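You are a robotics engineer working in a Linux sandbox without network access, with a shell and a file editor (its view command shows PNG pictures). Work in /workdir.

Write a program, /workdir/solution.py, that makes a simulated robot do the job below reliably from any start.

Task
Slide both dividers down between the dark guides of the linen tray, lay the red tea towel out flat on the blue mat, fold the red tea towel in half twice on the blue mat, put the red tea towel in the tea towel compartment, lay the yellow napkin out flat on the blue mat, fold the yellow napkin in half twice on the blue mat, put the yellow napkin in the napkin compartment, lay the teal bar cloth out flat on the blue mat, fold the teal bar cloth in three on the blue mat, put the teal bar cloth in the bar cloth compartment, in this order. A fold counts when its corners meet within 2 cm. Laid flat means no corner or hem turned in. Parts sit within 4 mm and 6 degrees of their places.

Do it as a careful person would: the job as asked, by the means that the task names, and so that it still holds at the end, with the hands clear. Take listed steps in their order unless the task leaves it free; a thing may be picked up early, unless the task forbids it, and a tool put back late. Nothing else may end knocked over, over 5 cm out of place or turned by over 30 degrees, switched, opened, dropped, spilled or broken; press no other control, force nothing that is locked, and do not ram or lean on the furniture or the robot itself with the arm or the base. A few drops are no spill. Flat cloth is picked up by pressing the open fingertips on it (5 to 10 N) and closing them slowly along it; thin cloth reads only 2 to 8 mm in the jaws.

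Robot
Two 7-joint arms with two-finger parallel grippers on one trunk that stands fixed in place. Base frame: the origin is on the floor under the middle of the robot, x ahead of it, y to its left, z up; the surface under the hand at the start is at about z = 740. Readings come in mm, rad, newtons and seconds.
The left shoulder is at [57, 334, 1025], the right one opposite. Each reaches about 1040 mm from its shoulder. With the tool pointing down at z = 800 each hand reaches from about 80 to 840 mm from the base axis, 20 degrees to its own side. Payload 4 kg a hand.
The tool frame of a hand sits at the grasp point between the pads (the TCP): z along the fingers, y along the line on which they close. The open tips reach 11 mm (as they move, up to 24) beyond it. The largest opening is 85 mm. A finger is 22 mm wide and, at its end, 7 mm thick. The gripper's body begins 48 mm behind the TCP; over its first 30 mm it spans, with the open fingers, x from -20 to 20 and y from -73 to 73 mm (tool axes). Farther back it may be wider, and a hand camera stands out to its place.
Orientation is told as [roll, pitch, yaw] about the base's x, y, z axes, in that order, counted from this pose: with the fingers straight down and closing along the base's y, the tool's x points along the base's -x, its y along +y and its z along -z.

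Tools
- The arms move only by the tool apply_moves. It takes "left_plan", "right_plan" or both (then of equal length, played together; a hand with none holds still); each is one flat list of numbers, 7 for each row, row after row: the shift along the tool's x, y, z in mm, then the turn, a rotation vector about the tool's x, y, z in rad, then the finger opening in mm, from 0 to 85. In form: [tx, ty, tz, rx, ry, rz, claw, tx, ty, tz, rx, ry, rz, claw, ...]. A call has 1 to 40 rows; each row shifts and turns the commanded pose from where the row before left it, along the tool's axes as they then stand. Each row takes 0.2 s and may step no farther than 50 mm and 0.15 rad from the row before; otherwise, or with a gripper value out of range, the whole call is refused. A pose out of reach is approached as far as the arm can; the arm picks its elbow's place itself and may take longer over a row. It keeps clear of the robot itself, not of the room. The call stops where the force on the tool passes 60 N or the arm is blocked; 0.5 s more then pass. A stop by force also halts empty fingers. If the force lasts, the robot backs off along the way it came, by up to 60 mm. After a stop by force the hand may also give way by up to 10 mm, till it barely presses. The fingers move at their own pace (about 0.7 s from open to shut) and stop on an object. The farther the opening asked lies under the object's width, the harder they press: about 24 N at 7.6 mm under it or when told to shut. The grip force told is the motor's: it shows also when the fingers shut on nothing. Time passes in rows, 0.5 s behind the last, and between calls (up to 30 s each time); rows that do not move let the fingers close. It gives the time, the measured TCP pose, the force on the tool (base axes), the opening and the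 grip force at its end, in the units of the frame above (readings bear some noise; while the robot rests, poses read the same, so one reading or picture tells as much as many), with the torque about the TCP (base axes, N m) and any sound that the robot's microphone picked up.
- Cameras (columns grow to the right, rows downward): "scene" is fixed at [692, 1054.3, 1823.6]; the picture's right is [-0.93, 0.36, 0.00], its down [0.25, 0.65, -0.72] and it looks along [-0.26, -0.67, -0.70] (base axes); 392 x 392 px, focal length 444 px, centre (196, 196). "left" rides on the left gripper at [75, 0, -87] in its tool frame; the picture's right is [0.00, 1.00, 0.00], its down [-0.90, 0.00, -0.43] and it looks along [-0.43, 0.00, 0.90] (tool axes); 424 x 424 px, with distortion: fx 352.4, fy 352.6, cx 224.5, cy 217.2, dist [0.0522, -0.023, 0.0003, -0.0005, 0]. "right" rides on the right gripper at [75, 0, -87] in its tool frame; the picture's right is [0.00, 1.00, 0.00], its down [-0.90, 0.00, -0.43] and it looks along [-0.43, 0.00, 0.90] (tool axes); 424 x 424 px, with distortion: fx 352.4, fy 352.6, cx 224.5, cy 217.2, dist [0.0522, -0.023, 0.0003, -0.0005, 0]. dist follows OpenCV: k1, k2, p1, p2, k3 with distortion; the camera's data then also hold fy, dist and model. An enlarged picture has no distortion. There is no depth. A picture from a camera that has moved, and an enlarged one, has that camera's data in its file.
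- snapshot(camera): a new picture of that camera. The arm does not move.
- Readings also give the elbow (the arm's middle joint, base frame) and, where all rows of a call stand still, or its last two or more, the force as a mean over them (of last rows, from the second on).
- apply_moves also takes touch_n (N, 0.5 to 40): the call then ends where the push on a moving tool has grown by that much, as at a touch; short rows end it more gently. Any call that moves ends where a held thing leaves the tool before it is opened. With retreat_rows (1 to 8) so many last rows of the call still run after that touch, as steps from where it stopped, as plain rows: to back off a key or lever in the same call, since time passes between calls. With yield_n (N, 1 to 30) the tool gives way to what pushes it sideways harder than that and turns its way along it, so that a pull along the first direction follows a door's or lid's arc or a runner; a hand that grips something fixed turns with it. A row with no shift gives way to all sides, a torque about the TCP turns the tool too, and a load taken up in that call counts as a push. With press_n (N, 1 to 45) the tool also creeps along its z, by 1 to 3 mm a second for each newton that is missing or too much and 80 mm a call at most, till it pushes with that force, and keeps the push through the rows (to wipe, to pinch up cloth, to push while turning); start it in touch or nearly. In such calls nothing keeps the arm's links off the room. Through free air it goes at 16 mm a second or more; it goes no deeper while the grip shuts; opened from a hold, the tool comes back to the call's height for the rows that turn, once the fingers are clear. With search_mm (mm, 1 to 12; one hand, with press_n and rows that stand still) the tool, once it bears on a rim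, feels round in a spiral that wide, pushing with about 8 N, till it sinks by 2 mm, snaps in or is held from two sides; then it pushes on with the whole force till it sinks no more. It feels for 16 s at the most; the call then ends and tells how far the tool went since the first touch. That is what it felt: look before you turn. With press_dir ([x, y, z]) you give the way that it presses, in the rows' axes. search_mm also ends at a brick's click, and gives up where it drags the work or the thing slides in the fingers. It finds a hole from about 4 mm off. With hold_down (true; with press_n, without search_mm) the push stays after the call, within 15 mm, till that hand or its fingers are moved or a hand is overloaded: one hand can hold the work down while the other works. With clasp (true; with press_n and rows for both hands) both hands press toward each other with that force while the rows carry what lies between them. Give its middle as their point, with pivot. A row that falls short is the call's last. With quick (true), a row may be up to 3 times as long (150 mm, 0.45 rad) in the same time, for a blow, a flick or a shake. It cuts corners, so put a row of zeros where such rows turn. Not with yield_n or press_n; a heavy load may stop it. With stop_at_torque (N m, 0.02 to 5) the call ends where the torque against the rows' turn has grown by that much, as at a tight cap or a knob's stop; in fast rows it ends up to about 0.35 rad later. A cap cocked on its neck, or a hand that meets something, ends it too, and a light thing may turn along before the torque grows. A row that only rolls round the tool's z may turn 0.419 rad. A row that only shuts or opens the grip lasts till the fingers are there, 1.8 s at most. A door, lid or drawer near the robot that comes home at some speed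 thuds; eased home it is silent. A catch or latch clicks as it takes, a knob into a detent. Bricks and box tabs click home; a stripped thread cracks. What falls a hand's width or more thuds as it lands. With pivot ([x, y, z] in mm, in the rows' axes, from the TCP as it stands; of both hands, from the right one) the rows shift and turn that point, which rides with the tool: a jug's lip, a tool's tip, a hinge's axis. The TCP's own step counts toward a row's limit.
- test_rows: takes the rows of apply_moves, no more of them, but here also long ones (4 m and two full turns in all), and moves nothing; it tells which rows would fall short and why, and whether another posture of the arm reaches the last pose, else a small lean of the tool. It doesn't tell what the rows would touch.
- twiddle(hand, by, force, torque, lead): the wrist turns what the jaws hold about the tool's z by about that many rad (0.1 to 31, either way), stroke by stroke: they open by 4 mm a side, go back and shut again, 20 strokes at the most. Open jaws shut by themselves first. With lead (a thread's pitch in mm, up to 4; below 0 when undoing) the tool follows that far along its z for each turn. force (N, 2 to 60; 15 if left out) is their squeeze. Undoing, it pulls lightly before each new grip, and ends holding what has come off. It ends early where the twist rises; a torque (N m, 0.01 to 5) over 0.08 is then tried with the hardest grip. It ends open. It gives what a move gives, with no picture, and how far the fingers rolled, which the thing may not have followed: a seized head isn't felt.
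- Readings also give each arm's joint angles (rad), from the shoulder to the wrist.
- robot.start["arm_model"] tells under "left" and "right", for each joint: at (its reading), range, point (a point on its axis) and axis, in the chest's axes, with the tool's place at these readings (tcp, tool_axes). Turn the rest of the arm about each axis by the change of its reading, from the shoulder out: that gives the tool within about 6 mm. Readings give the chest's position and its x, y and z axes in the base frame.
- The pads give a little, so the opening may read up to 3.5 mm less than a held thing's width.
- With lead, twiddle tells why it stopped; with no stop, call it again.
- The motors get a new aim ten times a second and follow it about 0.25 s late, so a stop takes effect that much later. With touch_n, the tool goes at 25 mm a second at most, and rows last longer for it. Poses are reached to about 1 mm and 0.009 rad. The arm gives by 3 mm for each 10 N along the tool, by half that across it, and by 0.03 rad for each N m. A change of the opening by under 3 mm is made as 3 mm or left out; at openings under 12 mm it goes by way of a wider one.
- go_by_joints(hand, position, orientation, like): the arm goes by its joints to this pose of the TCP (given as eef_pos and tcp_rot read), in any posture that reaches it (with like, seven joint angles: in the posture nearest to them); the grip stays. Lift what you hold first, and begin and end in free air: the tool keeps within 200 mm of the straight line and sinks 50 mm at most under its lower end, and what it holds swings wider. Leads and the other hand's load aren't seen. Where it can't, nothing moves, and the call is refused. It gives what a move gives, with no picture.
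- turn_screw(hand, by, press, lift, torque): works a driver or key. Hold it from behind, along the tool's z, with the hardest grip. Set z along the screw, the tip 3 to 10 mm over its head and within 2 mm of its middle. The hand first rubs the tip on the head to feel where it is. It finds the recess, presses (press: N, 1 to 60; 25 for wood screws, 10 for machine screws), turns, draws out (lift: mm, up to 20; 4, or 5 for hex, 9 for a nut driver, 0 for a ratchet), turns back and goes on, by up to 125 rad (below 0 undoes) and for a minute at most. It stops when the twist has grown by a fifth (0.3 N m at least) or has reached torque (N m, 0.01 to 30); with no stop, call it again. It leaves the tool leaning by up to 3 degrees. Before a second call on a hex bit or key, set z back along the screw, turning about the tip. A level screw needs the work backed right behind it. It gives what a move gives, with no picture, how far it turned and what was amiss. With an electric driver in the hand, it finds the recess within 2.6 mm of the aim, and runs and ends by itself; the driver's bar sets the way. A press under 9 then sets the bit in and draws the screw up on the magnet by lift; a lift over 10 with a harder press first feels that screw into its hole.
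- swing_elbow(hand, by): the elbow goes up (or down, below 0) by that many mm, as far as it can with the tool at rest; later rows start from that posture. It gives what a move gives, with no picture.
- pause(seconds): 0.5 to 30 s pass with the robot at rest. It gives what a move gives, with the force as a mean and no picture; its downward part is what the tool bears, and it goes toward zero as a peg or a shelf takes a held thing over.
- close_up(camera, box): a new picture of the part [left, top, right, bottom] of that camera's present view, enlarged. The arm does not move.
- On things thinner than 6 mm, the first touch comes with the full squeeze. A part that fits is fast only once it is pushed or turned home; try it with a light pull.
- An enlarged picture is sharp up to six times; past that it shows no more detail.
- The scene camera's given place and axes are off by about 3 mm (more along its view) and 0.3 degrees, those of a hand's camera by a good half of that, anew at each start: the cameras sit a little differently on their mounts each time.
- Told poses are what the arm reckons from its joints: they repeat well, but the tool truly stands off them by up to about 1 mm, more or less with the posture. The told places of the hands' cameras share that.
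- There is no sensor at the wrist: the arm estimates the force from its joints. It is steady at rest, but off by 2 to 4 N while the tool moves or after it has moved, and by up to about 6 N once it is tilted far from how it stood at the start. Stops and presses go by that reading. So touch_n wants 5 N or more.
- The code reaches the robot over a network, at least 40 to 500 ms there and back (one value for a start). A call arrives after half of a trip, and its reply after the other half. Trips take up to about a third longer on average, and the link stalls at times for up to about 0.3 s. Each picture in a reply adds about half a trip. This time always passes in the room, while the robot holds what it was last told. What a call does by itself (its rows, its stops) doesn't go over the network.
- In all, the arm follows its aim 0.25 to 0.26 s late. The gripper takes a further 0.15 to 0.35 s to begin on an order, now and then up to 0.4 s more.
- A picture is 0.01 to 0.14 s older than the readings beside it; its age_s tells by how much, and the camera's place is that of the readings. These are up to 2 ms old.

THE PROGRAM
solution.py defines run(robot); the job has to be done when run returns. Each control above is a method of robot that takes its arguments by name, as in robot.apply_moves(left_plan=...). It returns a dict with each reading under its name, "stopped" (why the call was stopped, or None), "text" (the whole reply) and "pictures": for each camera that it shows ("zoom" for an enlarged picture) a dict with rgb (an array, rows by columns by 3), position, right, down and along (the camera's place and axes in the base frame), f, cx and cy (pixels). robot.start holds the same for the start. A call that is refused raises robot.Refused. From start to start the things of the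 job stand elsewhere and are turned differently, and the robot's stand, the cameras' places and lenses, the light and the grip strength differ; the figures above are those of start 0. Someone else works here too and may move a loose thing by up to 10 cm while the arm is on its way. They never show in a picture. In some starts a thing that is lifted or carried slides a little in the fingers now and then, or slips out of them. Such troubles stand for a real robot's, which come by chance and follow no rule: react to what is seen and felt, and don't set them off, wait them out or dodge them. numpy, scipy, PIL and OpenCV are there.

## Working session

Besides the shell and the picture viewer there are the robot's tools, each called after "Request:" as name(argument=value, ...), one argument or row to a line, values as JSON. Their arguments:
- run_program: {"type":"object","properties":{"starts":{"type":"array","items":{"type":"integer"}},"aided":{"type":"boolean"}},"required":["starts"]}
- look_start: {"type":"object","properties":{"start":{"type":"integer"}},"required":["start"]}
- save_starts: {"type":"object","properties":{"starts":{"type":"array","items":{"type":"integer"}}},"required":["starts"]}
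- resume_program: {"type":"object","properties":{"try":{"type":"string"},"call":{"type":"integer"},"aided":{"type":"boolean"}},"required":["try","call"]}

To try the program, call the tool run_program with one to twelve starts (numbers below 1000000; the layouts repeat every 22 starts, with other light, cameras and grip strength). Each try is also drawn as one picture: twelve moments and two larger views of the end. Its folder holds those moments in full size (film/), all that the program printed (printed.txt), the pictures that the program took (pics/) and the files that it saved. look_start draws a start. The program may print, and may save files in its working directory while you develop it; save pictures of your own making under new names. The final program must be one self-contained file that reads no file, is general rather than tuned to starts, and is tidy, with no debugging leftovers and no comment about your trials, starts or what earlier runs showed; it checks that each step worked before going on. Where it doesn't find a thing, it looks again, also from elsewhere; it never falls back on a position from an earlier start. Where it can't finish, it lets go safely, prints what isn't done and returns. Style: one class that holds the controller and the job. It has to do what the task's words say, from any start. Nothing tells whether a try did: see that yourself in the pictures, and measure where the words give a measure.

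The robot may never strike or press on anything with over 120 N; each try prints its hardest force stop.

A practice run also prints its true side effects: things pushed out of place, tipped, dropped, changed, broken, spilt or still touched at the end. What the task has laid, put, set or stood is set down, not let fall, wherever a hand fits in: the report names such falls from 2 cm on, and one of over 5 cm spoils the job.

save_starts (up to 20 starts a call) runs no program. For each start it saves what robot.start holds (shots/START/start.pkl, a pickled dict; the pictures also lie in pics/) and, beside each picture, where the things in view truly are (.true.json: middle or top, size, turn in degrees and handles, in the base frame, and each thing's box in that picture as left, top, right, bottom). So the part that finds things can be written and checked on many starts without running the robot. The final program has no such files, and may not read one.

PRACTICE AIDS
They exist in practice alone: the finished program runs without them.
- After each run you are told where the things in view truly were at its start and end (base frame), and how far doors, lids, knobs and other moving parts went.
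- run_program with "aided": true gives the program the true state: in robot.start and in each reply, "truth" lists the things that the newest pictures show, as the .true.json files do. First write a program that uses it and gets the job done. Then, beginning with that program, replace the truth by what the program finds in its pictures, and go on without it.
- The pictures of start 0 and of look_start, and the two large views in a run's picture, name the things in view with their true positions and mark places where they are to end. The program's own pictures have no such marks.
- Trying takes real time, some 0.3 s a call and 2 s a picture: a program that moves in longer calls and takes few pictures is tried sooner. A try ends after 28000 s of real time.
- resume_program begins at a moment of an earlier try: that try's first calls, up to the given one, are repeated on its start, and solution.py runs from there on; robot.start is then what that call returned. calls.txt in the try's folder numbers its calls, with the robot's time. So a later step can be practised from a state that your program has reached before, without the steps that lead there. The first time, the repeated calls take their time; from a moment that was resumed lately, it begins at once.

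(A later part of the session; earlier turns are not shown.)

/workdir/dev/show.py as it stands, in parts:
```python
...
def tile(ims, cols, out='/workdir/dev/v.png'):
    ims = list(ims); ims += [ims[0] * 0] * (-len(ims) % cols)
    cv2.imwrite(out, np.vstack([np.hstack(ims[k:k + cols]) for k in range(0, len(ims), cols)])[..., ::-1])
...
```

```bash
cd /workdir; cat dev/p5_fold.py; echo ------; cat solution.py; echo -----; cat dev/dbg.py; cat dev/rep.sh dev/show.py
```

```text
    # ------------------------------------------------------------------ folding

    @staticmethod
    def facing(quad, way):
        """A figure's corners, beginning with the two of the side that lies farthest along a way."""
        return np.roll(quad, -np.argmax((quad + np.roll(quad, -1, 0)) @ way), 0)

    def lift_in_half(self, quad, trail):
        """Lift a cloth by its middle line and trail it down doubled, with the fold toward `trail`."""
        quad = self.facing(quad, trail)
        middles = (quad[[0, 1]] + quad[[3, 2]]) / 2
        along, width = unit(middles[1] - middles[0]), np.linalg.norm(middles[1] - middles[0])
        depth = np.linalg.norm(quad[0] + quad[1] - quad[2] - quad[3]) / 4
        hang = depth - 24
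        middle = self.mat + [35 + depth / 2 - MAT_SIZE[0] / 2, min(MAT_SIZE[1] / 2 - width / 2 - 10, 50)]
        way, _ = self.plan_lay([(spot, normal(along)) for spot in middles + [13 * along, -13 * along]], -trail, width - 27,
                               [(trail, middle + (depth / 2 - 22) * trail, 0)],
                               [(hang + 45, hang + 35, 0), (hang / 2 + 25, hang / 2 + 15, 0.2), (0, 10, 0.4)])
        if way and self.pinch(way[0], 56) and self.move(*way[2:6]) and self.move(*way[5:], step=30):
            self.let_go(HANDS, 24)
        else:
            self.give_up_hold(HANDS)

    def ends_of(self, quad, out, hem, inset):
        """A strip's direction, and the points of its ends that are `inset` from the side facing `hem`."""
        quad = self.facing(quad, out)
        near, far = (quad[[0, 1]], quad[[3, 2]]) if (quad[0] - quad[1]) @ hem > 0 else (quad[[1, 0]], quad[[2, 3]])
        near, far = (end[0] + inset * unit(end[1] - end[0]) for end in (near, far))
        return unit(near - far), near, far

    def scoop(self, hand, edge, out, opening, depth, arch=(85, 63)):
        """Take the edge of a folded cloth flat between the pads, while the other hand pushes it up into an arch."""
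        def under(reach, height=1.5, width=opening):
            pose = pose_at(edge - reach * out, self.level + height + 6, yaws_across(hand, edge, out)[0], 1.03 * out)
            return shifted(pose, width / 2 * np.r_[-np.cos(1.03) * out, np.sin(1.03)] + tip_rise(width) * axes_of(pose)[:, 2])

        def over(height):
            yaw = max(yaws_across(helper, edge, normal(out)), key=lambda yaw: heading(yaw) @ out)
            return pose_at(edge - (26 - 0.48 * tip_rise(wide)) * out, self.level + height + 5 - 0.88 * tip_rise(wide), yaw, -0.5 * out)

        helper, (wide, narrow) = OTHER[hand], arch
        if not self.travel({hand: under(-25, 80), helper: over(70)}, wide):
            return False
        self.set_fingers([hand], opening)
        self.move({helper: over(40)})
        self.move({helper: over(9)}, step=5, touch_n=7)
        self.work_fingers([helper], [wide] * 5 + [*np.arange(wide - 5, narrow, -5)] + [narrow] * 3, {}, 10)
        self.move({hand: under(-16, 12)}, {hand: under(-11)})
        self.hook("arch")
        self.move({hand: under(depth)}, step=10)
        self.hook("in")
        self.work_fingers([helper], [narrow] * 2 + [*np.arange(narrow + 6, wide - 5, 6)] + [wide - 5] * 2, {}, 6)
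        self.play([{hand: under(depth, 2.5, opening * share)} for share in (1, 1, 0.75, 0.5, 0.25, 0, 0, 0)], 0)
        self.move({helper: shifted(self.pose(helper), [*-15 * out, 50])}, {helper: shifted(over(150), -120 * out)})
        self.move({helper: self.rest_pose(helper)})
        return self.holds([hand])

    def fold_end_over(self, quad, hem):
        """Take a strip's left end over onto its right end."""
        back, edge, far = self.ends_of(quad, LEFTWARD, hem, 57)
        if not self.scoop("left", edge, back, 38, 22):
            return self.let_go(["left"])
        start, end = self.pose("left"), far + 20 * back
        half = np.linalg.norm(end - start[:2]) / 2
        keys = [(0.08, 0.3 * half + 10, 0.75), (0.3, 0.76 * half + 9, 0.3), (0.6, 0.76 * half + 9, 0), (0.85, 0.4 * half + 18, -0.3), (1, 18, -0.4)]
        way = [eased({"left": pose_at(start[:2] + share * (end - start[:2]), self.level + z, start[3], lean * back)})[0] for share, z, lean in keys]
        if self.move(*way, step=28):
            self.hook("end")
            return self.let_go(["left"], 50)
        self.give_up_hold(["left"])

    def turn_flap(self, quad, forth, short_of, low):
        """Pinch the rear hem at its corners and lay it over, to end `short_of` the opposite edge."""
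        quad = self.facing(quad, -forth)
        along = unit(quad[1] - quad[0])
        forth, insets = normal(along), np.array([14 * along, -14 * along])
        starts = quad[:2] + insets + 13 * forth
        ends = starts + np.outer((quad[[3, 2]] - starts) @ forth - short_of - 24, forth)
        high = 0.38 * np.linalg.norm(ends - starts, axis=1).mean() + low / 2
        keys = [(0, 0, 0, 20), (0.15, 45, 0, 4), (0.4, high, 0, 1), (0.7, high, 0.2, 1), (0.9, low + 0.4 * high, 0.3, 1), (1, low, 0.3, 4)]
        drafts = []
        for hands in itertools.permutations(HANDS):
            for yaws in itertools.product(*[yaws_across(hand, start, forth) for hand, start in zip(hands, starts)]):
                drafts.append(([({hand: pose_at(start + share * (end - start), self.level + z, yaw, lean * forth)
                                  for hand, start, end, yaw in zip(hands, starts, ends, yaws)}, rocking) for share, z, lean, rocking in keys], 0))
        way, _ = best_way(drafts)
        if way and self.pinch(way[0], 30, dict.fromkeys(HANDS, forth)) and self.move(*way[2:], step=28):
            self.hook("end")
            self.let_go(HANDS, 40)
        else:
            self.give_up_hold(HANDS)

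    # ------------------------------------------------------------------ putting away

    def slide(self, quad, by):
        """Slide a folded cloth along the mat under the left hand's fingertips."""
        front = self.facing(quad, by)[:2]
        spot = front.mean(0) - 30 * unit(by)
        pose = pose_at(spot, self.level + 70, yaws_across("left", spot, front[1] - front[0])[0])
        self.travel({"left": pose}, 60)
        self.move({"left": at_height(pose, self.level + 30)})
        self.move({"left": at_height(pose, self.level + 8)}, step=5, touch_n=6)
        self.set_fingers(["left"], *[60] * 5, press_n=5)
        self.nudge(["left"], by, step=12, press_n=5)
        self.nudge(["left"], [0, 0, 60], step=30)

    def compartment(self, colour):
        return self.tray[:2] + CLOTHS[colour]["compartment"] * heading(self.tray[3])

    def carry(self, colour, quad, hem, inset=57, opening=42, arch=(85, 63)):
        """Take a folded cloth by its open end and trail it into its compartment."""
        out, edge, far = self.ends_of(quad, -LEFTWARD, hem, inset)
        if not self.scoop("right", edge, out, opening, 24, arch):
            return self.let_go(["right"])
        start, length = self.pose("right"), np.linalg.norm(edge - far)
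        hang, floor, trail = length - 24, self.level + 6, -normal(heading(wrapped(self.tray[3], np.pi)))
        aside = (edge - quad.mean(0)) @ normal(out) * normal(trail)
        first = self.compartment(colour) + aside - min(length / 2 + 40, 128) * trail
        yaw = start[3] + wrapped(bearing(trail) - bearing(out))
        stations = [pose_at(start[:2] - 0.2 * hang * out, self.level + 0.5 * hang, start[3], 0.5 * out),
                    pose_at(start[:2] - 0.6 * hang * out, floor + hang + 60, start[3])]
        stations += [pose_at(first + along * trail, floor + z, yaw, lean * trail) for along, z, lean in
                     ((5, hang + 60, 0), (12, hang + 12, 0), (hang / 2 + 10, hang / 2 + 15, 0.3), (hang - 3, 15, np.clip((245 - length) / 90, 0, 0.45)))]
        way = [eased({"right": pose})[0] for pose in stations]
        if self.move(*way[:3], step=30) and self.hook("hang") and self.move(*way[3:], step=25):
            self.hook("end")
            return self.let_go(["right"], 40)
        self.give_up_hold(["right"])

    def hook(self, tag):
        return True
------
import sys; sys.path.insert(0, '/workdir/dev')
from dbg import *
def run(robot):
    n = start_number(); c = Debug(robot)
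    colour = ('red', 'yellow', 'red', 'yellow', 'teal', 'yellow', 'red', 'teal', 'red', 'yellow', 'red', 'yellow')[n % 22 % 12]
    hooks(c, colour, {'arch', ('turn_flap', 'end'), ('carry', 'hang')})
    def go():
        truth_setup(c, robot)
        q = c.spread(colour, 8); c.log('RES flat', c.true(colour, True), 'shear %.1f' % shear(q), short(c.pinched))
        if colour == 'teal':
            c.turn_flap(q, -X, 82, 14); q = report(c, colour, '1')
            c.turn_flap(q, X, 0, 24); q = report(c, colour, '2')
            kw = dict(inset=41, opening=50, arch=(64, 46)); hem = X
        else:
            side = np.mean(c.pinched, 0) - q.mean(0) if c.pinched else -X
            trail = X if abs(side[0]) < abs(side[1]) else -np.sign(side[0]) * X * (1 if n % 4 < 2 else -1)
            c.log('RES side', side, 'trail', trail); hem = -trail; kw = {}
            c.lift_in_half(q, trail); q = report(c, colour, '1')
            c.fold_end_over(q, hem); q = report(c, colour, '2')
        gap = 175 - (c.facing(q, -Y)[:2, 1].mean() - (c.mat[1] - 272))
        if gap > 10: c.slide(q, gap * Y); q = report(c, colour, 'slid')
        c.carry(colour, q, hem, **kw); final(c, colour)
    guarded(c, go)
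-----
"""Logging wrapper around the job class (development only)."""
import os, time, pickle, traceback, functools
import numpy as np
import job
from job import *
np.set_printoptions(precision=2, suppress=True, linewidth=200)
def short(v):
        if 'outline' in v: return f"<shape area {v['area']} whole {v['whole']} mid {np.round(v['middle'])}>"
        if 'rgb' in v: return '<pic>'
        return '{' + ', '.join(f'{k}: {short(x)}' for k, x in v.items()) + '}'
    if isinstance(v, (list, tuple)): return '[' + ', '.join(short(x) for x in v[:8]) + ']'
    if isinstance(v, (float, np.floating)): return f'{v:.2f}'
    return str(v)
class Spy:
    def __init__(s, robot, owner): s._r = robot; s._o = owner; s.start = robot.start; s.Refused = robot.Refused; s.calls = 0
    def __getattr__(s, name):
        f = getattr(s._r, name)
        def call(**kw):
            s.calls += 1
            try: r = f(**kw)
            except s.Refused as e:
                s._o.log('REFUSED', name, e); raise
            if r.get('pictures') and r.get('truth'): s._o.truth = r['truth']
            if name not in ('snapshot', 'close_up'):
                notes = [l[:170] for l in r['text'].split('\n') if not l.startswith(('left_', 'right_', 'time_s', 'chest', 'every row')) and 'joints allow' not in l]
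                n = max([len(kw.get(h + '_plan', [])) // 7 for h in HANDS])
                hs = [h for h in HANDS if h + '_plan' in kw or kw.get('hand') == h]
                st = [f"{h[0]}{np.round(r[h + '_eef_pos']).astype(int)} w{r[h + '_gripper_width']} F{np.round(r[h + '_force'], 1)} j{np.round(r[h + '_joint angles'], 1)}" for h in hs if h + '_eef_pos' in r]
                if 'time_s' in r: s._o.now = r['time_s']
                s._o.log('    .', name[:5], n, {k: v for k, v in kw.items() if k in ('touch_n', 'press_n', 'quick', 'yield_n', 'search_mm')} or '', *st, *notes)
            return r
        return call
TRACE = "scoop lift_in_half fold_end_over turn_flap slide carry find_mat fetch drag_out lay_by_two stretch pinch look_at_mat spread fold fold_over give_up_hold put_away fit_divider tray_at dividers_in take_divider stand_divider turn_on_edge slide_in is_seated tray_has_moved".split()
class Debug(LinenJob):
    def __init__(s, robot):
        s.t0 = time.time(); s.now = 0; s.truth = robot.start.get('truth'); s.nshot = 0; s.depth = 0; s.stack = []
        super().__init__(Spy(robot, s))
        for name in dir(LinenJob):
            if name in TRACE: setattr(s, name, s.traced(name, getattr(s, name)))
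    def traced(s, name, f):
        def g(*a, **k):
            s.log('>', name, *[short(x[0] if isinstance(x, list) and x and isinstance(x[0], dict) else x) for x in a]); s.stack.append(name)
            try: r = f(*a, **k)
            finally: s.stack.pop()
            if name == 'look_at_mat' and r:
                s.log('  T', s.true(a[0], True))
                with open(f'look{s.nshot:03d}.pkl', 'wb') as fh: pickle.dump(dict(colour=a[0], shape={k: v for k, v in r.items() if k != 'pic'}, truth=s.true(a[0]), level=s.level, mat=s.mat, shots=(s.nshot - 1, s.nshot)), fh)
            if name == 'look_at_mat' and r:
                q, m = quad_of(r['outline']); s.log('  Q', np.round(q).astype(int).tolist(), 'sides', np.round(np.linalg.norm(q - np.roll(q, 1, 0), axis=1)), 'misfit %.1f' % m, 'blunt', np.array([np.linalg.norm(r['outline'] - c, axis=1).min() for c in q]).round(1), [c['height'] for c in r['corners']])
            elif r is not None: s.log('<', name, short(r))
            return r
        return g
    def true(s, name, brief=False):
        r = [t for t in s.truth or [] if name in t['name']]
        if not r: return None
        return (r[0].get('lies_open'), r[0].get('top_z'), np.array(r[0]['own_corners']).astype(int).tolist()) if brief else r[0]
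    def log(s, *a):
        with open('log.txt', 'a') as f: print(f"[{getattr(getattr(s, 'robot', None), 'calls', 0):3d} {s.now:5.0f} {time.time() - s.t0:4.0f}]", *a, file=f)
    def develop(s, pic, camera):
        out = super().develop(pic, camera); s.nshot += 1
        with open(f"shot{s.nshot:03d}_{s.stack[-1] if s.stack else ''}.pkl", 'wb') as f:
            pickle.dump(dict(pic={k: v for k, v in out.items() if k != 'tint'}, truth=s.truth, level=s.level, mat=s.mat, pose={h: s.pose(h) for h in HANDS}), f)
        return out
def start_number(): return int(os.getcwd().split('start')[-1].split('_')[0])
def guarded(c, f):
    try: f()
    except Exception as e:
        c.log('EXC', traceback.format_exc()); print('EXC', repr(e))

def save_state(c):
    with open('state.pkl', 'wb') as f: pickle.dump({k: getattr(c, k) for k in ('mat', 'mat_turn', 'level', 'mount', 'tray', 'obstacles')}, f)
def load_state(c, run):
    c.__dict__.update({k: v for k, v in pickle.load(open(f'/workdir/runs/{run}/state.pkl', 'rb')).items() if k != 'tray_in_scene'})

def peek(c, tag, cams):
    import cv2
    ims = []
    for cam in cams:
        r = c.robot.snapshot(camera=cam); ims.append(cv2.resize(r['pictures'][cam]['rgb'], (424, 424)))
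    c.npeek = getattr(c, 'npeek', 0) + 1
    im = np.clip(np.vstack(ims) * 1.3, 0, 255).astype(np.uint8); cv2.putText(im, tag, (5, 20), 0, .7, (255, 255, 255), 2)
    cv2.imwrite(f'peek{c.npeek:02d}.png', im[..., ::-1])

def zoom(c, hand, P, tag, half=55, yaw=None, lean=0.5, height=60):
    """Close look at point P from a slant."""
    import cv2
    yaw = SIDE[hand] * OUTWARD if yaw is None else yaw
    cam = -heading(yaw)
    pose = pose_at(np.asarray(P[:2]) + cam * 75, c.level + height, yaw, lean * cam)
    c.travel(eased({hand: pose})[0], 85)
    r = c.robot.snapshot(camera=hand); pic = r['pictures'][hand]
    u = project(pic, np.array([P[0], P[1], c.level + 5.]))
    s = half * pic['f'] / np.linalg.norm(pic['position'] - [P[0], P[1], c.level])
    M = np.array([[2 * s / 424, 0, u[0] - s], [0, 2 * s / 424, u[1] - s]])
    im = cv2.warpAffine(pic['rgb'], M, (424, 424), flags=cv2.WARP_INVERSE_MAP | cv2.INTER_CUBIC)
    c.npeek = getattr(c, 'npeek', 0) + 1
    im = np.clip(im * 1.3, 0, 255).astype(np.uint8); cv2.putText(im, tag, (5, 25), 0, .9, (255, 255, 255), 2)
    cv2.imwrite(f'peek{c.npeek:02d}.png', im[..., ::-1])
def corners(c, colour, cam='scene'):
    c.robot.snapshot(camera=cam); return np.array(c.true(colour)['own_corners'])
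def shear(q):
    a = q[1] - q[0] + q[2] - q[3]; b = q[3] - q[0] + q[2] - q[1]; return np.degrees(np.arcsin(unit(a[:2]) @ unit(b[:2])))
def report(c, colour, tag):
    s = c.look_at_mat(colour); T = c.true(colour); P = np.array(T['own_corners']); q = quad_of(s['outline'])[0]
    d = np.linalg.norm(P[:, None, :2] - P[None, :, :2], axis=2)
    c.log('RES', tag, P.astype(int).tolist(), 'top', T['top_z'], 'open', T['lies_open'], 'shear %.1f' % shear(q) if T['lies_open'] > .7 else np.sort(d + 999 * np.eye(4), 1)[:, 0].round() if T['lies_open'] > .4 else d.max().round())
    return q
def pk(c, colour, tag, cams=HANDS): peek(c, tag, cams); c.log('PK', tag, c.true(colour, True), c.width('left'), c.width('right'))
X, Y = np.array([1., 0]), np.array([0, 1.])
def truth_setup(c, robot):
    def rect(t): return cv2.boxPoints((tuple(t['centre'][:2]), tuple(t['size'][:2]), t['yaw']))
    T = {t['name']: t for t in robot.start['truth']}
    c.obstacles = [rect(T[k]) for k in ('divider rest',) if k in T] + [rect(t) for t in robot.start['truth'] if t['name'] == 'bamboo divider']
    for h in HANDS: c.take_posture(h)
    c.find_mat(); c.tray = np.r_[c.mat + [85, -420], 764, 0, 0, 0]; save_state(c)
def final(c, colour):
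    c.travel(c.view_poses(['right'], c.compartment(colour), 30, 200), 85); pk(c, colour, 'view', ['right'])
    P = np.array(c.true(colour)['own_corners']); c.log('RES put', P.astype(int).tolist(), np.linalg.norm(P[:, None, :2] - P[None, :, :2], axis=2).max().round(), np.linalg.norm(P[:, None] - P[None], axis=2).max().round())
def hooks(c, colour, tags):
    def hook(tag):
        step = c.stack[0] if c.stack else ''
        if (step, tag) in tags or tag in tags: pk(c, colour, step[:5] + ' ' + tag, ['right' if step == 'carry' else 'left'])
        return True
    c.hook = hook
#!/bin/bash
# rep.sh RUN PEEKCOLS SCALE : peeks above, looks below
cd /workdir; r=${1:-$(ls runs | tail -1)}
grep -E "RES|PK|EXC|cost|stopp|REFUS" runs/$r/log.txt | cut -c1-230
python3 - $r ${2:-4} ${3:-0.6} <<'P'
import sys; sys.path.insert(0,'/workdir/dev')
from show import *
r,cols,sc=sys.argv[1],int(sys.argv[2]),float(sys.argv[3]); n=int(424*sc)
ims=[]
P=[cv2.imread(f)[...,::-1] for f in sorted(glob.glob(f'/workdir/runs/{r}/peek*.png'))]
for k in range(max([len(p)//424 for p in P],default=0)): ims+=[cv2.resize(p[424*k:424*k+424],(n,n),interpolation=cv2.INTER_AREA) for p in P if len(p)>424*k]
for f in sorted(glob.glob(f'/workdir/runs/{r}/look*.pkl'))[1:]:
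    red='red' in pickle.load(open(f,'rb'))['colour']
    ims.append(cv2.resize(look(f,half=230 if red else 150,step=(460 if red else 300)/n,label=False),(n,n)))
tile(ims,cols)
P
import sys, glob, pickle, os
sys.path.insert(0, '/workdir/dev')
import numpy as np, cv2
import job
from job import *
def load(f):
    d = pickle.load(open(f, 'rb')); d['pic']['tint'] = tint_of(d['pic']['rgb']); return d
def top(pic, middle, half=220, z=744., step=1.0):
    P = grid(middle, half, step)
    u = project(pic, np.dstack([P, np.full(P.shape[:2], z)])).astype(np.float32) - .5
    im = cv2.remap(pic['rgb'], u, None, cv2.INTER_LINEAR)
    im = np.clip(im * 1.35, 0, 255).astype(np.uint8)
    return im, lambda p: (int(round((p[1] - P[0, 0, 1]) / step)), int(round((p[0] - P[0, 0, 0]) / step)))
def shot(d, n): return load(glob.glob(f'{d}/shot{n:03d}_*.pkl')[0])
def look(f, half=220, step=1.25, label=True):
    L = pickle.load(open(f, 'rb')); d = os.path.dirname(f); sh = L['shape']
    im, px = top(shot(d, L['shots'][0])['pic'], sh['middle'], half, step=step)
    for p in sh['outline'][::5]: cv2.circle(im, px(p), 0, (255, 255, 255))
    for c in sh['corners']:
        cv2.circle(im, px(c['tip']), 2, (0, 255, 0), -1); x, y = px(c['tip'] - 26 * c['inward'])
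        h = c.get('height')
        if label: cv2.putText(im, f"{np.degrees(c['angle']):.0f} h{'-' if h is None else int(h)}", (x - 20, y + 3), 0, .36, (0, 255, 0))
    if L['truth']:
        for j, p in enumerate(L['truth']['own_corners']):
            cv2.circle(im, px(p), 5, (255, 0, 255), 1); cv2.putText(im, str(j), (px(p)[0] + 5, px(p)[1]), 0, .36, (255, 120, 255))
    cv2.putText(im, f"{os.path.basename(d)} {os.path.basename(f)[4:7]} {L['truth'] and L['truth']['lies_open']}", (3, 12), 0, .4, (255, 255, 0))
    return im
def tile(ims, cols, out='/workdir/dev/v.png'):
    ims = list(ims); ims += [ims[0] * 0] * (-len(ims) % cols)
    cv2.imwrite(out, np.vstack([np.hstack(ims[k:k + cols]) for k in range(0, len(ims), cols)])[..., ::-1])
if __name__ == '__main__':
    tile([look(f, step=float(sys.argv[2])) for f in sys.argv[3:]], int(sys.argv[1]))
```

```bash
cd /workdir; for r in runs/043_*; do echo "== $r: $(ls $r/peek*.png 2>/dev/null | wc -l) peeks"; grep -E "RES|PK|EXC" $r/log.txt | cut -c1-190; done
python3 - <<'P'
import sys; sys.path.insert(0,'/workdir/dev')
from show import *
ims=[]
for f in sorted(glob.glob('/workdir/runs/043_start2[2-8]/peek*.png')):
    im=cv2.imread(f)[...,::-1].copy(); cv2.putText(im,f[22:],(5,410),0,.6,(255,255,0),2); ims.append(cv2.resize(im,(318,318),interpolation=cv2.INTER_AREA))
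print(len(ims)); tile(ims,5)
P
```

```text
== runs/043_start22: 4 peeks
[101   266  529] RES flat (0.97, 754.0, [[562, 201, 743], [299, 195, 754], [299, -212, 743], [569, -201, 743]]) shear -1.0 [[545.34 185.79], [ 545.44 -165.21]]
[101   266  529] RES side [112.38  15.85] trail [1. 0.]
[113   285  575] RES 1 [[328, 243, 754], [293, 236, 753], [296, -169, 743], [298, -161, 746]] top 763.0 open 0.49 [36. 36.  8.  8.]
[120   298  595] PK fold_ arch (0.47, 765.0, [[330, 246, 757], [306, 241, 743], [295, -165, 744], [297, -157, 747]]) 38.1 62.7
[131   319  651] RES 2 [[212, -26, 736], [299, -165, 750], [295, -174, 743], [297, -166, 745]] top 775.0 open 0.34 170.0
[140   339  682] RES slid [[208, 61, 732], [303, -100, 750], [297, -112, 743], [299, -104, 745]] top 772.0 open 0.36 195.0
[147   353  707] PK carry arch (0.33, 773.0, [[209, 61, 736], [317, -103, 747], [314, -116, 743], [314, -107, 743]]) 62.4 42.2
[154   368  768] PK carry hang (0.18, 1063.0, [[591, -146, 743], [532, -147, 764], [576, -265, 1013], [731, -290, 915]]) 80.6 1.6
[159   378  791] PK view (0.36, 821.0, [[613, -154, 744], [545, -195, 743], [572, -511, 749], [689, -420, 749]]) 85.1 85.1
[159   378  791] RES put [[613, -154, 744], [545, -195, 743], [572, -511, 749], [689, -420, 749]] 359.0 359.0
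== runs/043_start23: 4 peeks
[109   254  483] RES flat (0.96, 755.0, [[345, 134, 750], [349, -130, 750], [608, -140, 751], [603, 128, 755]]) shear 1.5 [[362.45 114.74], [ 362.97 -115.26]]
[109   254  483] RES side [-112.88    1.79] trail [-1. -0.]
[121   284  556] RES 1 [[451, 141, 751], [459, -122, 753], [473, -131, 761], [470, 137, 753]] top 763.0 open 0.44 [19. 17. 17. 19.]
[128   299  579] PK fold_ arch (0.42, 764.0, [[439, 145, 750], [459, -117, 753], [472, -126, 761], [460, 141, 757]]) 38.1 61.4
[139   321  645] RES 2 [[518, -20, 746], [462, -122, 754], [476, -129, 760], [472, -124, 758]] top 774.0 open 0.3 117.0
[146   337  671] PK carry arch (0.28, 769.0, [[524, -18, 747], [451, -121, 743], [464, -132, 743], [461, -127, 745]]) 63.7 42.2
[153   353  741] PK carry hang (0.12, 981.0, [[586, -310, 823], [600, -322, 799], [617, -330, 969], [615, -329, 969]]) 79.7 1.9
[158   363  775] PK view (0.29, 803.0, [[594, -336, 756], [598, -332, 753], [617, -500, 754], [614, -496, 753]]) 85.1 85.1
[158   363  775] RES put [[594, -336, 756], [598, -332, 753], [617, -500, 754], [614, -496, 753]] 169.0 169.0
== runs/043_start24: 4 peeks
[127   354  704] RES flat (0.96, 752.0, [[557, -214, 744], [317, -194, 743], [293, 201, 743], [561, 196, 743]]) shear 1.2 [[312.47 185.43], [ 311.9  -163.57]]
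[127   354  704] RES side [-114.31   15.53] trail [1. 0.]
[139   380  768] RES 1 [[313, -184, 755], [306, -155, 743], [299, 246, 747], [280, 227, 754]] top 762.0 open 0.5 [30. 30. 27. 27.]
[146   395  789] PK fold_ arch (0.48, 765.0, [[310, -177, 755], [304, -148, 743], [311, 252, 747], [293, 234, 751]]) 38.0 62.8
[157   421  854] RES 2 [[309, -178, 755], [303, -149, 743], [328, -177, 749], [220, -2, 738]] top 777.0 open 0.32 206.0
[166   444  889] RES slid [[296, -97, 755], [292, -68, 743], [316, -98, 749], [219, 83, 738]] top 770.0 open 0.32 205.0
[173   460  915] PK carry arch (0.31, 780.0, [[306, -98, 746], [297, -67, 743], [328, -98, 744], [221, 79, 738]]) 62.4 41.6
[180   479  974] PK carry hang (0.11, 1093.0, [[672, -361, 940], [653, -315, 1022], [603, -293, 1083], [583, -273, 880]]) 80.4 3.1
[185   491 1004] PK view (0.27, 790.0, [[658, -492, 749], [613, -542, 752], [608, -570, 785], [580, -381, 749]]) 85.3 85.3
[185   491 1004] RES put [[658, -492, 749], [613, -542, 752], [608, -570, 785], [580, -381, 749]] 191.0 194.0
== runs/043_start25: 4 peeks
[ 59   147  212] RES flat (0.97, 751.0, [[293, 122, 744], [297, -152, 743], [557, -155, 743], [563, 112, 746]]) shear -1.0 [[542.9  100.43], [ 543.48 -134.57]]
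[ 59   147  212] RES side [114.69   1.24] trail [-1. -0.]
[ 71   181  279] RES 1 [[425, 100, 743], [425, -173, 743], [427, -178, 743], [425, 95, 743]] top 760.0 open 0.48 [5. 5. 5. 5.]
[ 78   197  301] PK fold_ arch (0.44, 770.0, [[414, 103, 743], [425, -169, 743], [427, -173, 743], [410, 100, 745]]) 38.4 63.3
[ 89   220  357] RES 2 [[475, -24, 743], [425, -169, 743], [428, -173, 743], [418, -173, 757]] top 776.0 open 0.33 160.0
[ 96   235  381] PK carry arch (0.3, 776.0, [[475, -23, 743], [412, -172, 742], [416, -176, 743], [414, -176, 744]]) 62.1 42.0
[103   255  449] PK carry hang (0.11, 1005.0, [[575, -401, 827], [561, -399, 839], [575, -404, 978], [546, -345, 975]]) 80.4 2.4
[108   266  477] PK view (0.28, 793.0, [[575, -409, 749], [499, -519, 749], [575, -572, 749], [570, -575, 756]]) 85.2 85.2
[108   266  477] RES put [[575, -409, 749], [499, -519, 749], [575, -572, 749], [570, -575, 756]] 166.0 166.0
== runs/043_start26: 0 peeks
[137   308  572] EXC Traceback (most recent call last):
    q = c.spread(colour, 8); c.log('RES flat', c.true(colour, True), 'shear %.1f' % shear(q), short(c.pinched))
== runs/043_start27: 0 peeks
[135   335  645] EXC Traceback (most recent call last):
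    q = c.spread(colour, 8); c.log('RES flat', c.true(colour, True), 'shear %.1f' % shear(q), short(c.pinched))
== runs/043_start28: 4 peeks
[ 74   166  279] RES flat (0.98, 752.0, [[289, 3, 743], [561, 7, 743], [565, 413, 743], [292, 411, 750]]) shear -1.4 [[544.41  21.48], [308.41  21.71]]
[ 74   166  279] RES side [  -0.72 -185.75] trail [1. 0.]
[ 86   195  330] RES 1 [[299, 27, 747], [302, 32, 748], [302, 446, 745], [290, 440, 752]] top 761.0 open 0.5 [ 6.  6. 13. 13.]
[ 93   208  349] PK fold_ arch (0.48, 768.0, [[298, 33, 748], [301, 39, 748], [314, 452, 744], [302, 447, 746]]) 38.0 63.2
[104   232  413] RES 2 [[298, 28, 743], [301, 33, 744], [310, 32, 756], [301, 25, 747]] top 775.0 open 0.25 13.0
[113   252  445] RES slid [[312, 89, 744], [314, 94, 744], [322, 95, 756], [315, 87, 747]] top 776.0 open 0.25 12.0
[120   266  468] PK carry arch (0.24, 776.0, [[322, 85, 745], [324, 91, 744], [328, 94, 758], [322, 85, 748]]) 64.1 41.9
[127   282  522] PK carry hang (0.08, 1011.0, [[612, -104, 986], [624, -52, 807], [616, -78, 1001], [609, -99, 1003]]) 79.9 3.2
[132   292  547] PK view (0.27, 808.0, [[598, -231, 752], [623, -77, 789], [615, -287, 751], [606, -288, 749]]) 85.1 85.1
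[132   292  547] RES put [[598, -231, 752], [623, -77, 789], [615, -287, 751], [606, -288, 749]] 212.0 215.0
== runs/043_start29: 4 peeks
[ 61   142  240] RES flat (1.0, 750.0, [[341, 117, 745], [339, -123, 745], [581, -122, 745], [581, 127, 745]]) shear -0.8 [[361.83 107.33], [ 362.19 -107.67]]
[ 68   154  261] PK turn_ end (0.62, 769.0, [[346, 124, 745], [340, -119, 745], [442, -121, 753], [448, 121, 756]]) 3.2 2.9
[ 73   159  272] RES 1 [[345, 126, 745], [340, -116, 745], [402, -106, 758], [410, 130, 759]] top 761.0 open 0.63 [65. 63. 63. 65.]
[ 86   185  307] RES 2 [[342, 129, 745], [339, -112, 745], [402, -106, 758], [409, 130, 759]] top 761.0 open 0.64 [67. 63. 63. 67.]
[ 93   199  328] PK carry arch (0.6, 768.0, [[343, 127, 745], [350, -118, 745], [412, -108, 752], [412, 127, 759]]) 45.2 50.4
[100   216  379] PK carry hang (0.13, 1044.0, [[419, -303, 760], [478, -350, 922], [377, -347, 1034], [407, -292, 800]]) 58.9 4.0
[105   226  400] PK view (0.46, 790.0, [[407, -323, 790], [469, -481, 751], [378, -558, 751], [408, -334, 780]]) 85.1 84.8
[105   226  400] RES put [[407, -323, 790], [469, -481, 751], [378, -558, 751], [408, -334, 780]] 237.0 240.0
== runs/043_start30: 0 peeks
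[135   386  921] EXC Traceback (most recent call last):
    q = c.spread(colour, 8); c.log('RES flat', c.true(colour, True), 'shear %.1f' % shear(q), short(c.pinched))
== runs/043_start31: 3 peeks
[119   324  580] RES flat (0.98, 752.0, [[301, -131, 743], [295, 143, 743], [562, 144, 743], [549, -125, 750]]) shear -0.1 [[312.16 116.93], [ 312.3  -117.07]]
[119   324  580] RES side [-114.35   -4.91] trail [-1. -0.]
[132   357  647] RES 1 [[319, -122, 743], [327, 151, 743], [529, 151, 743], [528, -118, 750]] top 762.0 open 0.78 shear -0.0
[139   371  673] PK fold_ arch (0.76, 762.0, [[321, -114, 743], [337, 160, 743], [519, 156, 743], [530, -113, 750]]) 38.2 62.3
[150   393  749] RES 2 [[319, -114, 743], [460, 83, 743], [523, -113, 767], [526, -122, 749]] top 779.0 open 0.48 [204. 206.   9.   9.]
[159   414  779] RES slid [[318, -113, 743], [454, 94, 743], [517, -107, 764], [526, -122, 749]] top 773.0 open 0.5 [199. 211.  17.  17.]
[166   428  809] PK carry arch (0.48, 774.0, [[330, -126, 743], [450, 89, 743], [515, -108, 763], [521, -124, 752]]) 62.3 41.8
[175   447  854] PK view (0.48, 773.0, [[327, -121, 743], [451, 90, 743], [522, -98, 762], [516, -118, 748]]) 85.3 85.0
[175   447  854] RES put [[327, -121, 743], [451, 90, 743], [522, -98, 762], [516, -118, 748]] 245.0 245.0
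== runs/043_start32: 0 peeks
[132   383  820] EXC Traceback (most recent call last):
    q = c.spread(colour, 8); c.log('RES flat', c.true(colour, True), 'shear %.1f' % shear(q), short(c.pinched))
== runs/043_start33: 0 peeks
[132   356  717] EXC Traceback (most recent call last):
    q = c.spread(colour, 8); c.log('RES flat', c.true(colour, True), 'shear %.1f' % shear(q), short(c.pinched))
20
```

View /workdir/dev/v.png

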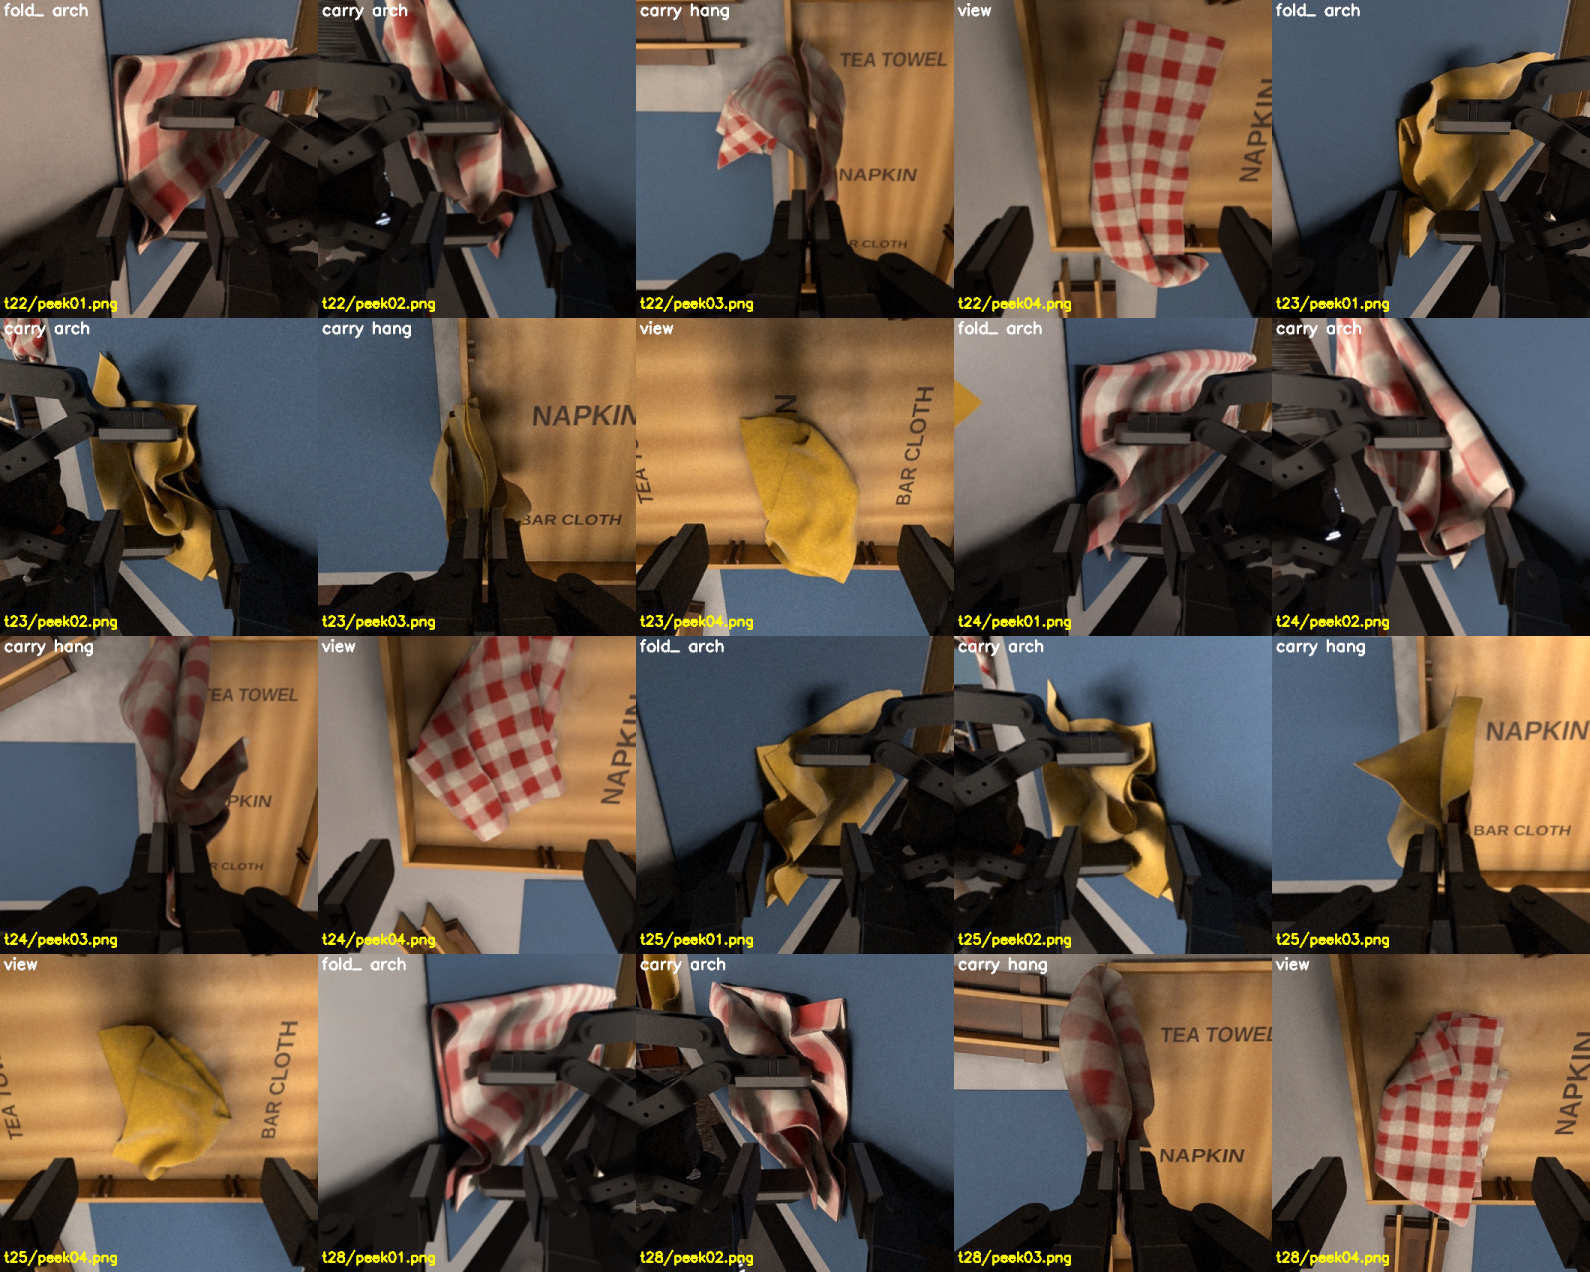

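```bash
cd /workdir; ls runs/043_start22 | grep -v shot | head -30; sed -n 110,124p runs/043_start22/calls.txt | cut -c1-400; grep -n "scoop" -A16 runs/043_start22/log.txt | head -40 | cut -c1-250
```

```text
calls.txt
film
film.png
log.txt
look015.pkl
look017.pkl
look021.pkl
look023.pkl
look025.pkl
look027.pkl
look029.pkl
look031.pkl
look033.pkl
peek01.png
peek02.png
peek03.png
peek04.png
pics
printed.txt
solution.py
state.pkl
110 283.2 s apply_moves
111 285.2 s apply_moves
112 285.2 s snapshot
113 285.4 s snapshot
114 289.3 s apply_moves
115 290.6 s apply_moves
116 291.5 s apply_moves
117 293.5 s apply_moves
118 296.6 s apply_moves
119 297.8 s apply_moves
120 297.8 s snapshot
121 299.2 s apply_moves
122 300.9 s apply_moves
123 303.1 s apply_moves
124 304.2 s apply_moves
153:[113   285  575] > scoop left [353.4  241.15] [0.01 1.  ] 38 22
154-[114   289  578]     . apply 15  l[354 277 856] w85.1 F[3.4 2.9 1.6] j[-1.2  1.1 -0.9  2.1 -0.1  0.8  0.6] r[352 210 826] w85.1 F[-1.5 -0.1 -0.8] j[ 0.7  0.8 -0.3  1.7 -0.2  0.3 -2.3]
155-[115   291  579]     . apply 1  l[354 276 856] w38.1 F[2.7 2.4 2. ] j[-1.2  1.1 -0.9  2.1 -0.1  0.8  0.6]
156-[116   292  580]     . apply 1  r[353 210 796] w85.1 F[-1.5 -0.3  0. ] j[ 0.7  0.8 -0.3  1.7 -0.2  0.2 -2.3]
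157-[117   294  582]     . apply 7 {'touch_n': 7} r[353 211 765] w85.1 F[-2.1  0.8 -0.5] j[ 0.7  0.9 -0.3  1.7 -0.2  0.2 -2.2]
158-[118   297  591]     . apply 12 {'press_n': 10} r[356 212 764] w62.7 F[-0.9 -0.5  9. ] j[ 0.7  0.9 -0.3  1.7 -0.2  0.2 -2.2]
159-[119   298  594]     . apply 3  l[354 263 777] w38.1 F[2.1 2.1 2.6] j[-1.2  1.3 -0.8  2.1 -0.1  0.6  0.6]
160-[120   298  595] PK fold_ arch (0.47, 765.0, [[330, 246, 757], [306, 241, 743], [295, -165, 744], [297, -157, 747]]) 38.1 62.7
161-[121   299  599]     . apply 4  l[353 229 778] w38.1 F[1.  3.1 2. ] j[-1.1  1.3 -0.8  2.2 -0.1  0.5  0.6]
162-[122   301  604]     . apply 6 {'press_n': 6} r[354 212 759] w81.6 F[-1.3 -0.9  6.7] j[ 0.7  0.9 -0.3  1.7 -0.2  0.2 -2.2]
163-[123   303  610]     . apply 8  l[354 240 763] w1.6 F[3.4 2.4 2.8] j[-1.1  1.3 -0.8  2.1 -0.1  0.5  0.6]
164-[124   304  613]     . apply 6  r[353 188 810] w80.3 F[-1.5  0.5 -0.1] j[ 0.7  0.8 -0.4  1.8 -0.3  0.3 -2.2] stopped in row 3 (right hand): the held thing left the tool; the commanded pose is now the measured one
165-[125   308  623]     . apply 15  r[ 400 -400 1067] w80.3 F[-2.2  0.3  0.6] j[-0.2  0.1 -0.   1.7 -0.   1.4 -1.4]
166:[125   308  623] < scoop True
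167-[126   313  641]     . apply 20  l[ 351 -158  782] w1.6 F[-1.2 -0.5 -0.4] j[ 1.   1.2 -0.3  0.8  0.4  1.5 -1.3]
168-[127   314  645]     . apply 1  l[ 351 -157  783] w49.9 F[-1.1  0.1  1.4] j[ 1.   1.2 -0.3  0.8  0.4  1.6 -1.3]
169-[128   315  646]     . apply 2  l[ 351 -158  843] w49.9 F[-1.2  1.1  0.6] j[ 1.   1.1 -0.3  0.8  0.4  1.7 -1.2]
170-[128   315  646] > look_at_mat red
171-[129   319  650]     . apply 14  l[ 441  140 1097] w85.1 F[-0.5  1.1  0.1] j[ 0.5  0.3  0.   1.4 -0.   1.5 -2. ] r[ 440 -119 1095] w85.1 F[-2.5 -0.5 -0.3] j[ 0.3  0.3 -0.3  1.3  0.1  1.5 -2.2]
172-[131   319  651]   T (0.34, 775.0, [[212, -26, 736], [299, -165, 750], [295, -174, 743], [297, -166, 745]])
173-[131   319  651]   Q [[322, -166], [412, -175], [428, 47], [170, 74]] sides [285.  90. 223. 259.] misfit 42.7 blunt [ 6.3  5.1 22.  91.1] [None, np.float64(1.0), np.float64(14.5), np.float64(8.5), np.float64(10.5)]
174-[131   319  651] RES 2 [[212, -26, 736], [299, -165, 750], [295, -174, 743], [297, -166, 745]] top 775.0 open 0.34 170.0
175-[131   319  651] > slide [[ 322.44 -166.45]
176- [ 412.17 -174.74]
177- [ 427.54   47.28]
178- [ 169.91   74.44]] [ 0.   83.86]
179-[132   326  657]     . apply 26  l[299  31 838] w60.2 F[-0.1  0.8  1.2] j[ 0.5  0.6 -0.6  2.   0.5  0.7  0.3] r[ 440 -119 1095] w60.5 F[-1.5 -0.2  0.3] j[ 0.3  0.3 -0.3  1.3  0.1  1.5 -2.2]
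180-[133   327  657]     . apply 1  l[298  31 796] w60.2 F[-0.5 -0.6  1.2] j[ 0.5  0.6 -0.5  2.   0.6  0.6  0.2]
181-[134   328  660]     . apply 5 {'touch_n': 6} l[299  31 775] w60.2 F[-1.  -0.2  0.1] j[ 0.6  0.7 -0.5  2.1  0.6  0.5  0.2]
182-[135   330  665]     . apply 5 {'press_n': 5} l[299  31 766] w60.2 F[0.2 0.5 1. ] j[ 0.6  0.7 -0.4  2.1  0.6  0.5  0.2]
--
194:[140   339  682] > scoop right [ 387.59 -104.11] [ 0.52 -0.85] 42 24 [85, 63]
195-[141   344  688]     . apply 23  l[371 -78 827] w85.1 F[-0.3  0.5  1.5] j[ 0.7  0.6 -0.2  2.1 -0.9 -0.1 -2.1] r[ 405 -133  858] w85.1 F[-2.6 -1.6  0.9] j[-0.6  1.1 -0.9  1.7 -0.2  1.1  0.5]
196-[142   346  689]     . apply 1  r[ 405 -133  858] w42.2 F[-2.4 -1.5  0.9] j[-0.6  1.1 -0.9  1.7 -0.2  1.1  0.5]
197-[143   346  690]     . apply 1  l[371 -78 797] w85.1 F[-0.4 -0.2  1. ] j[ 0.6  0.7 -0.3  2.1 -0.8 -0.2 -2.2]
198-[144   348  693]     . apply 7 {'touch_n': 7} l[371 -77 766] w85.1 F[1.2 1.6 3.8] j[ 0.6  0.8 -0.4  2.1 -0.7 -0.3 -2.2]
199-[145   351  701]     . apply 12 {'press_n': 10} l[372 -78 766] w62.4 F[ 0.9  1.6 10.2] j[ 0.6  0.8 -0.4  2.1 -0.7 -0.3 -2.2]
200-[146   353  706]     . apply 3  r[ 397 -120  778] w42.2 F[-2.3 -2.3  0.3] j[-0.5  1.3 -0.8  1.7 -0.1  0.9  0.6]
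201-[147   353  707] PK carry arch (0.33, 773.0, [[209, 61, 736], [317, -103, 747], [314, -116, 743], [314, -107, 743]]) 62.4 42.2
202-[148   354  718]     . apply 4  r[380 -92 780] w42.2 F[-1.9 -1.3 -0.2] j[-0.5  1.3 -0.8  1.8 -0.2  0.8  0.6]
```

```bash
cd /workdir; python3 - <<'P'
import sys; sys.path.insert(0,'/workdir/dev')
from show import *
ims=[]
for f in ['22/peek01','24/peek01','28/peek01','25/peek01','23/peek01','28/peek02']:
    im=cv2.imread(f'/workdir/runs/043_start{f}.png')[...,::-1]
    im=im[40:360,100:400] if '01' in f else im[20:340,60:360]
    im=np.rot90(im,1 if '01' in f else -1)
    im=np.ascontiguousarray(cv2.resize(im,None,fx=1.6,fy=1.6,interpolation=cv2.INTER_CUBIC)); cv2.putText(im,f,(5,20),0,.6,(255,255,0),2); ims.append(im)
tile(ims,3)
P
```

```text
(no output)
```

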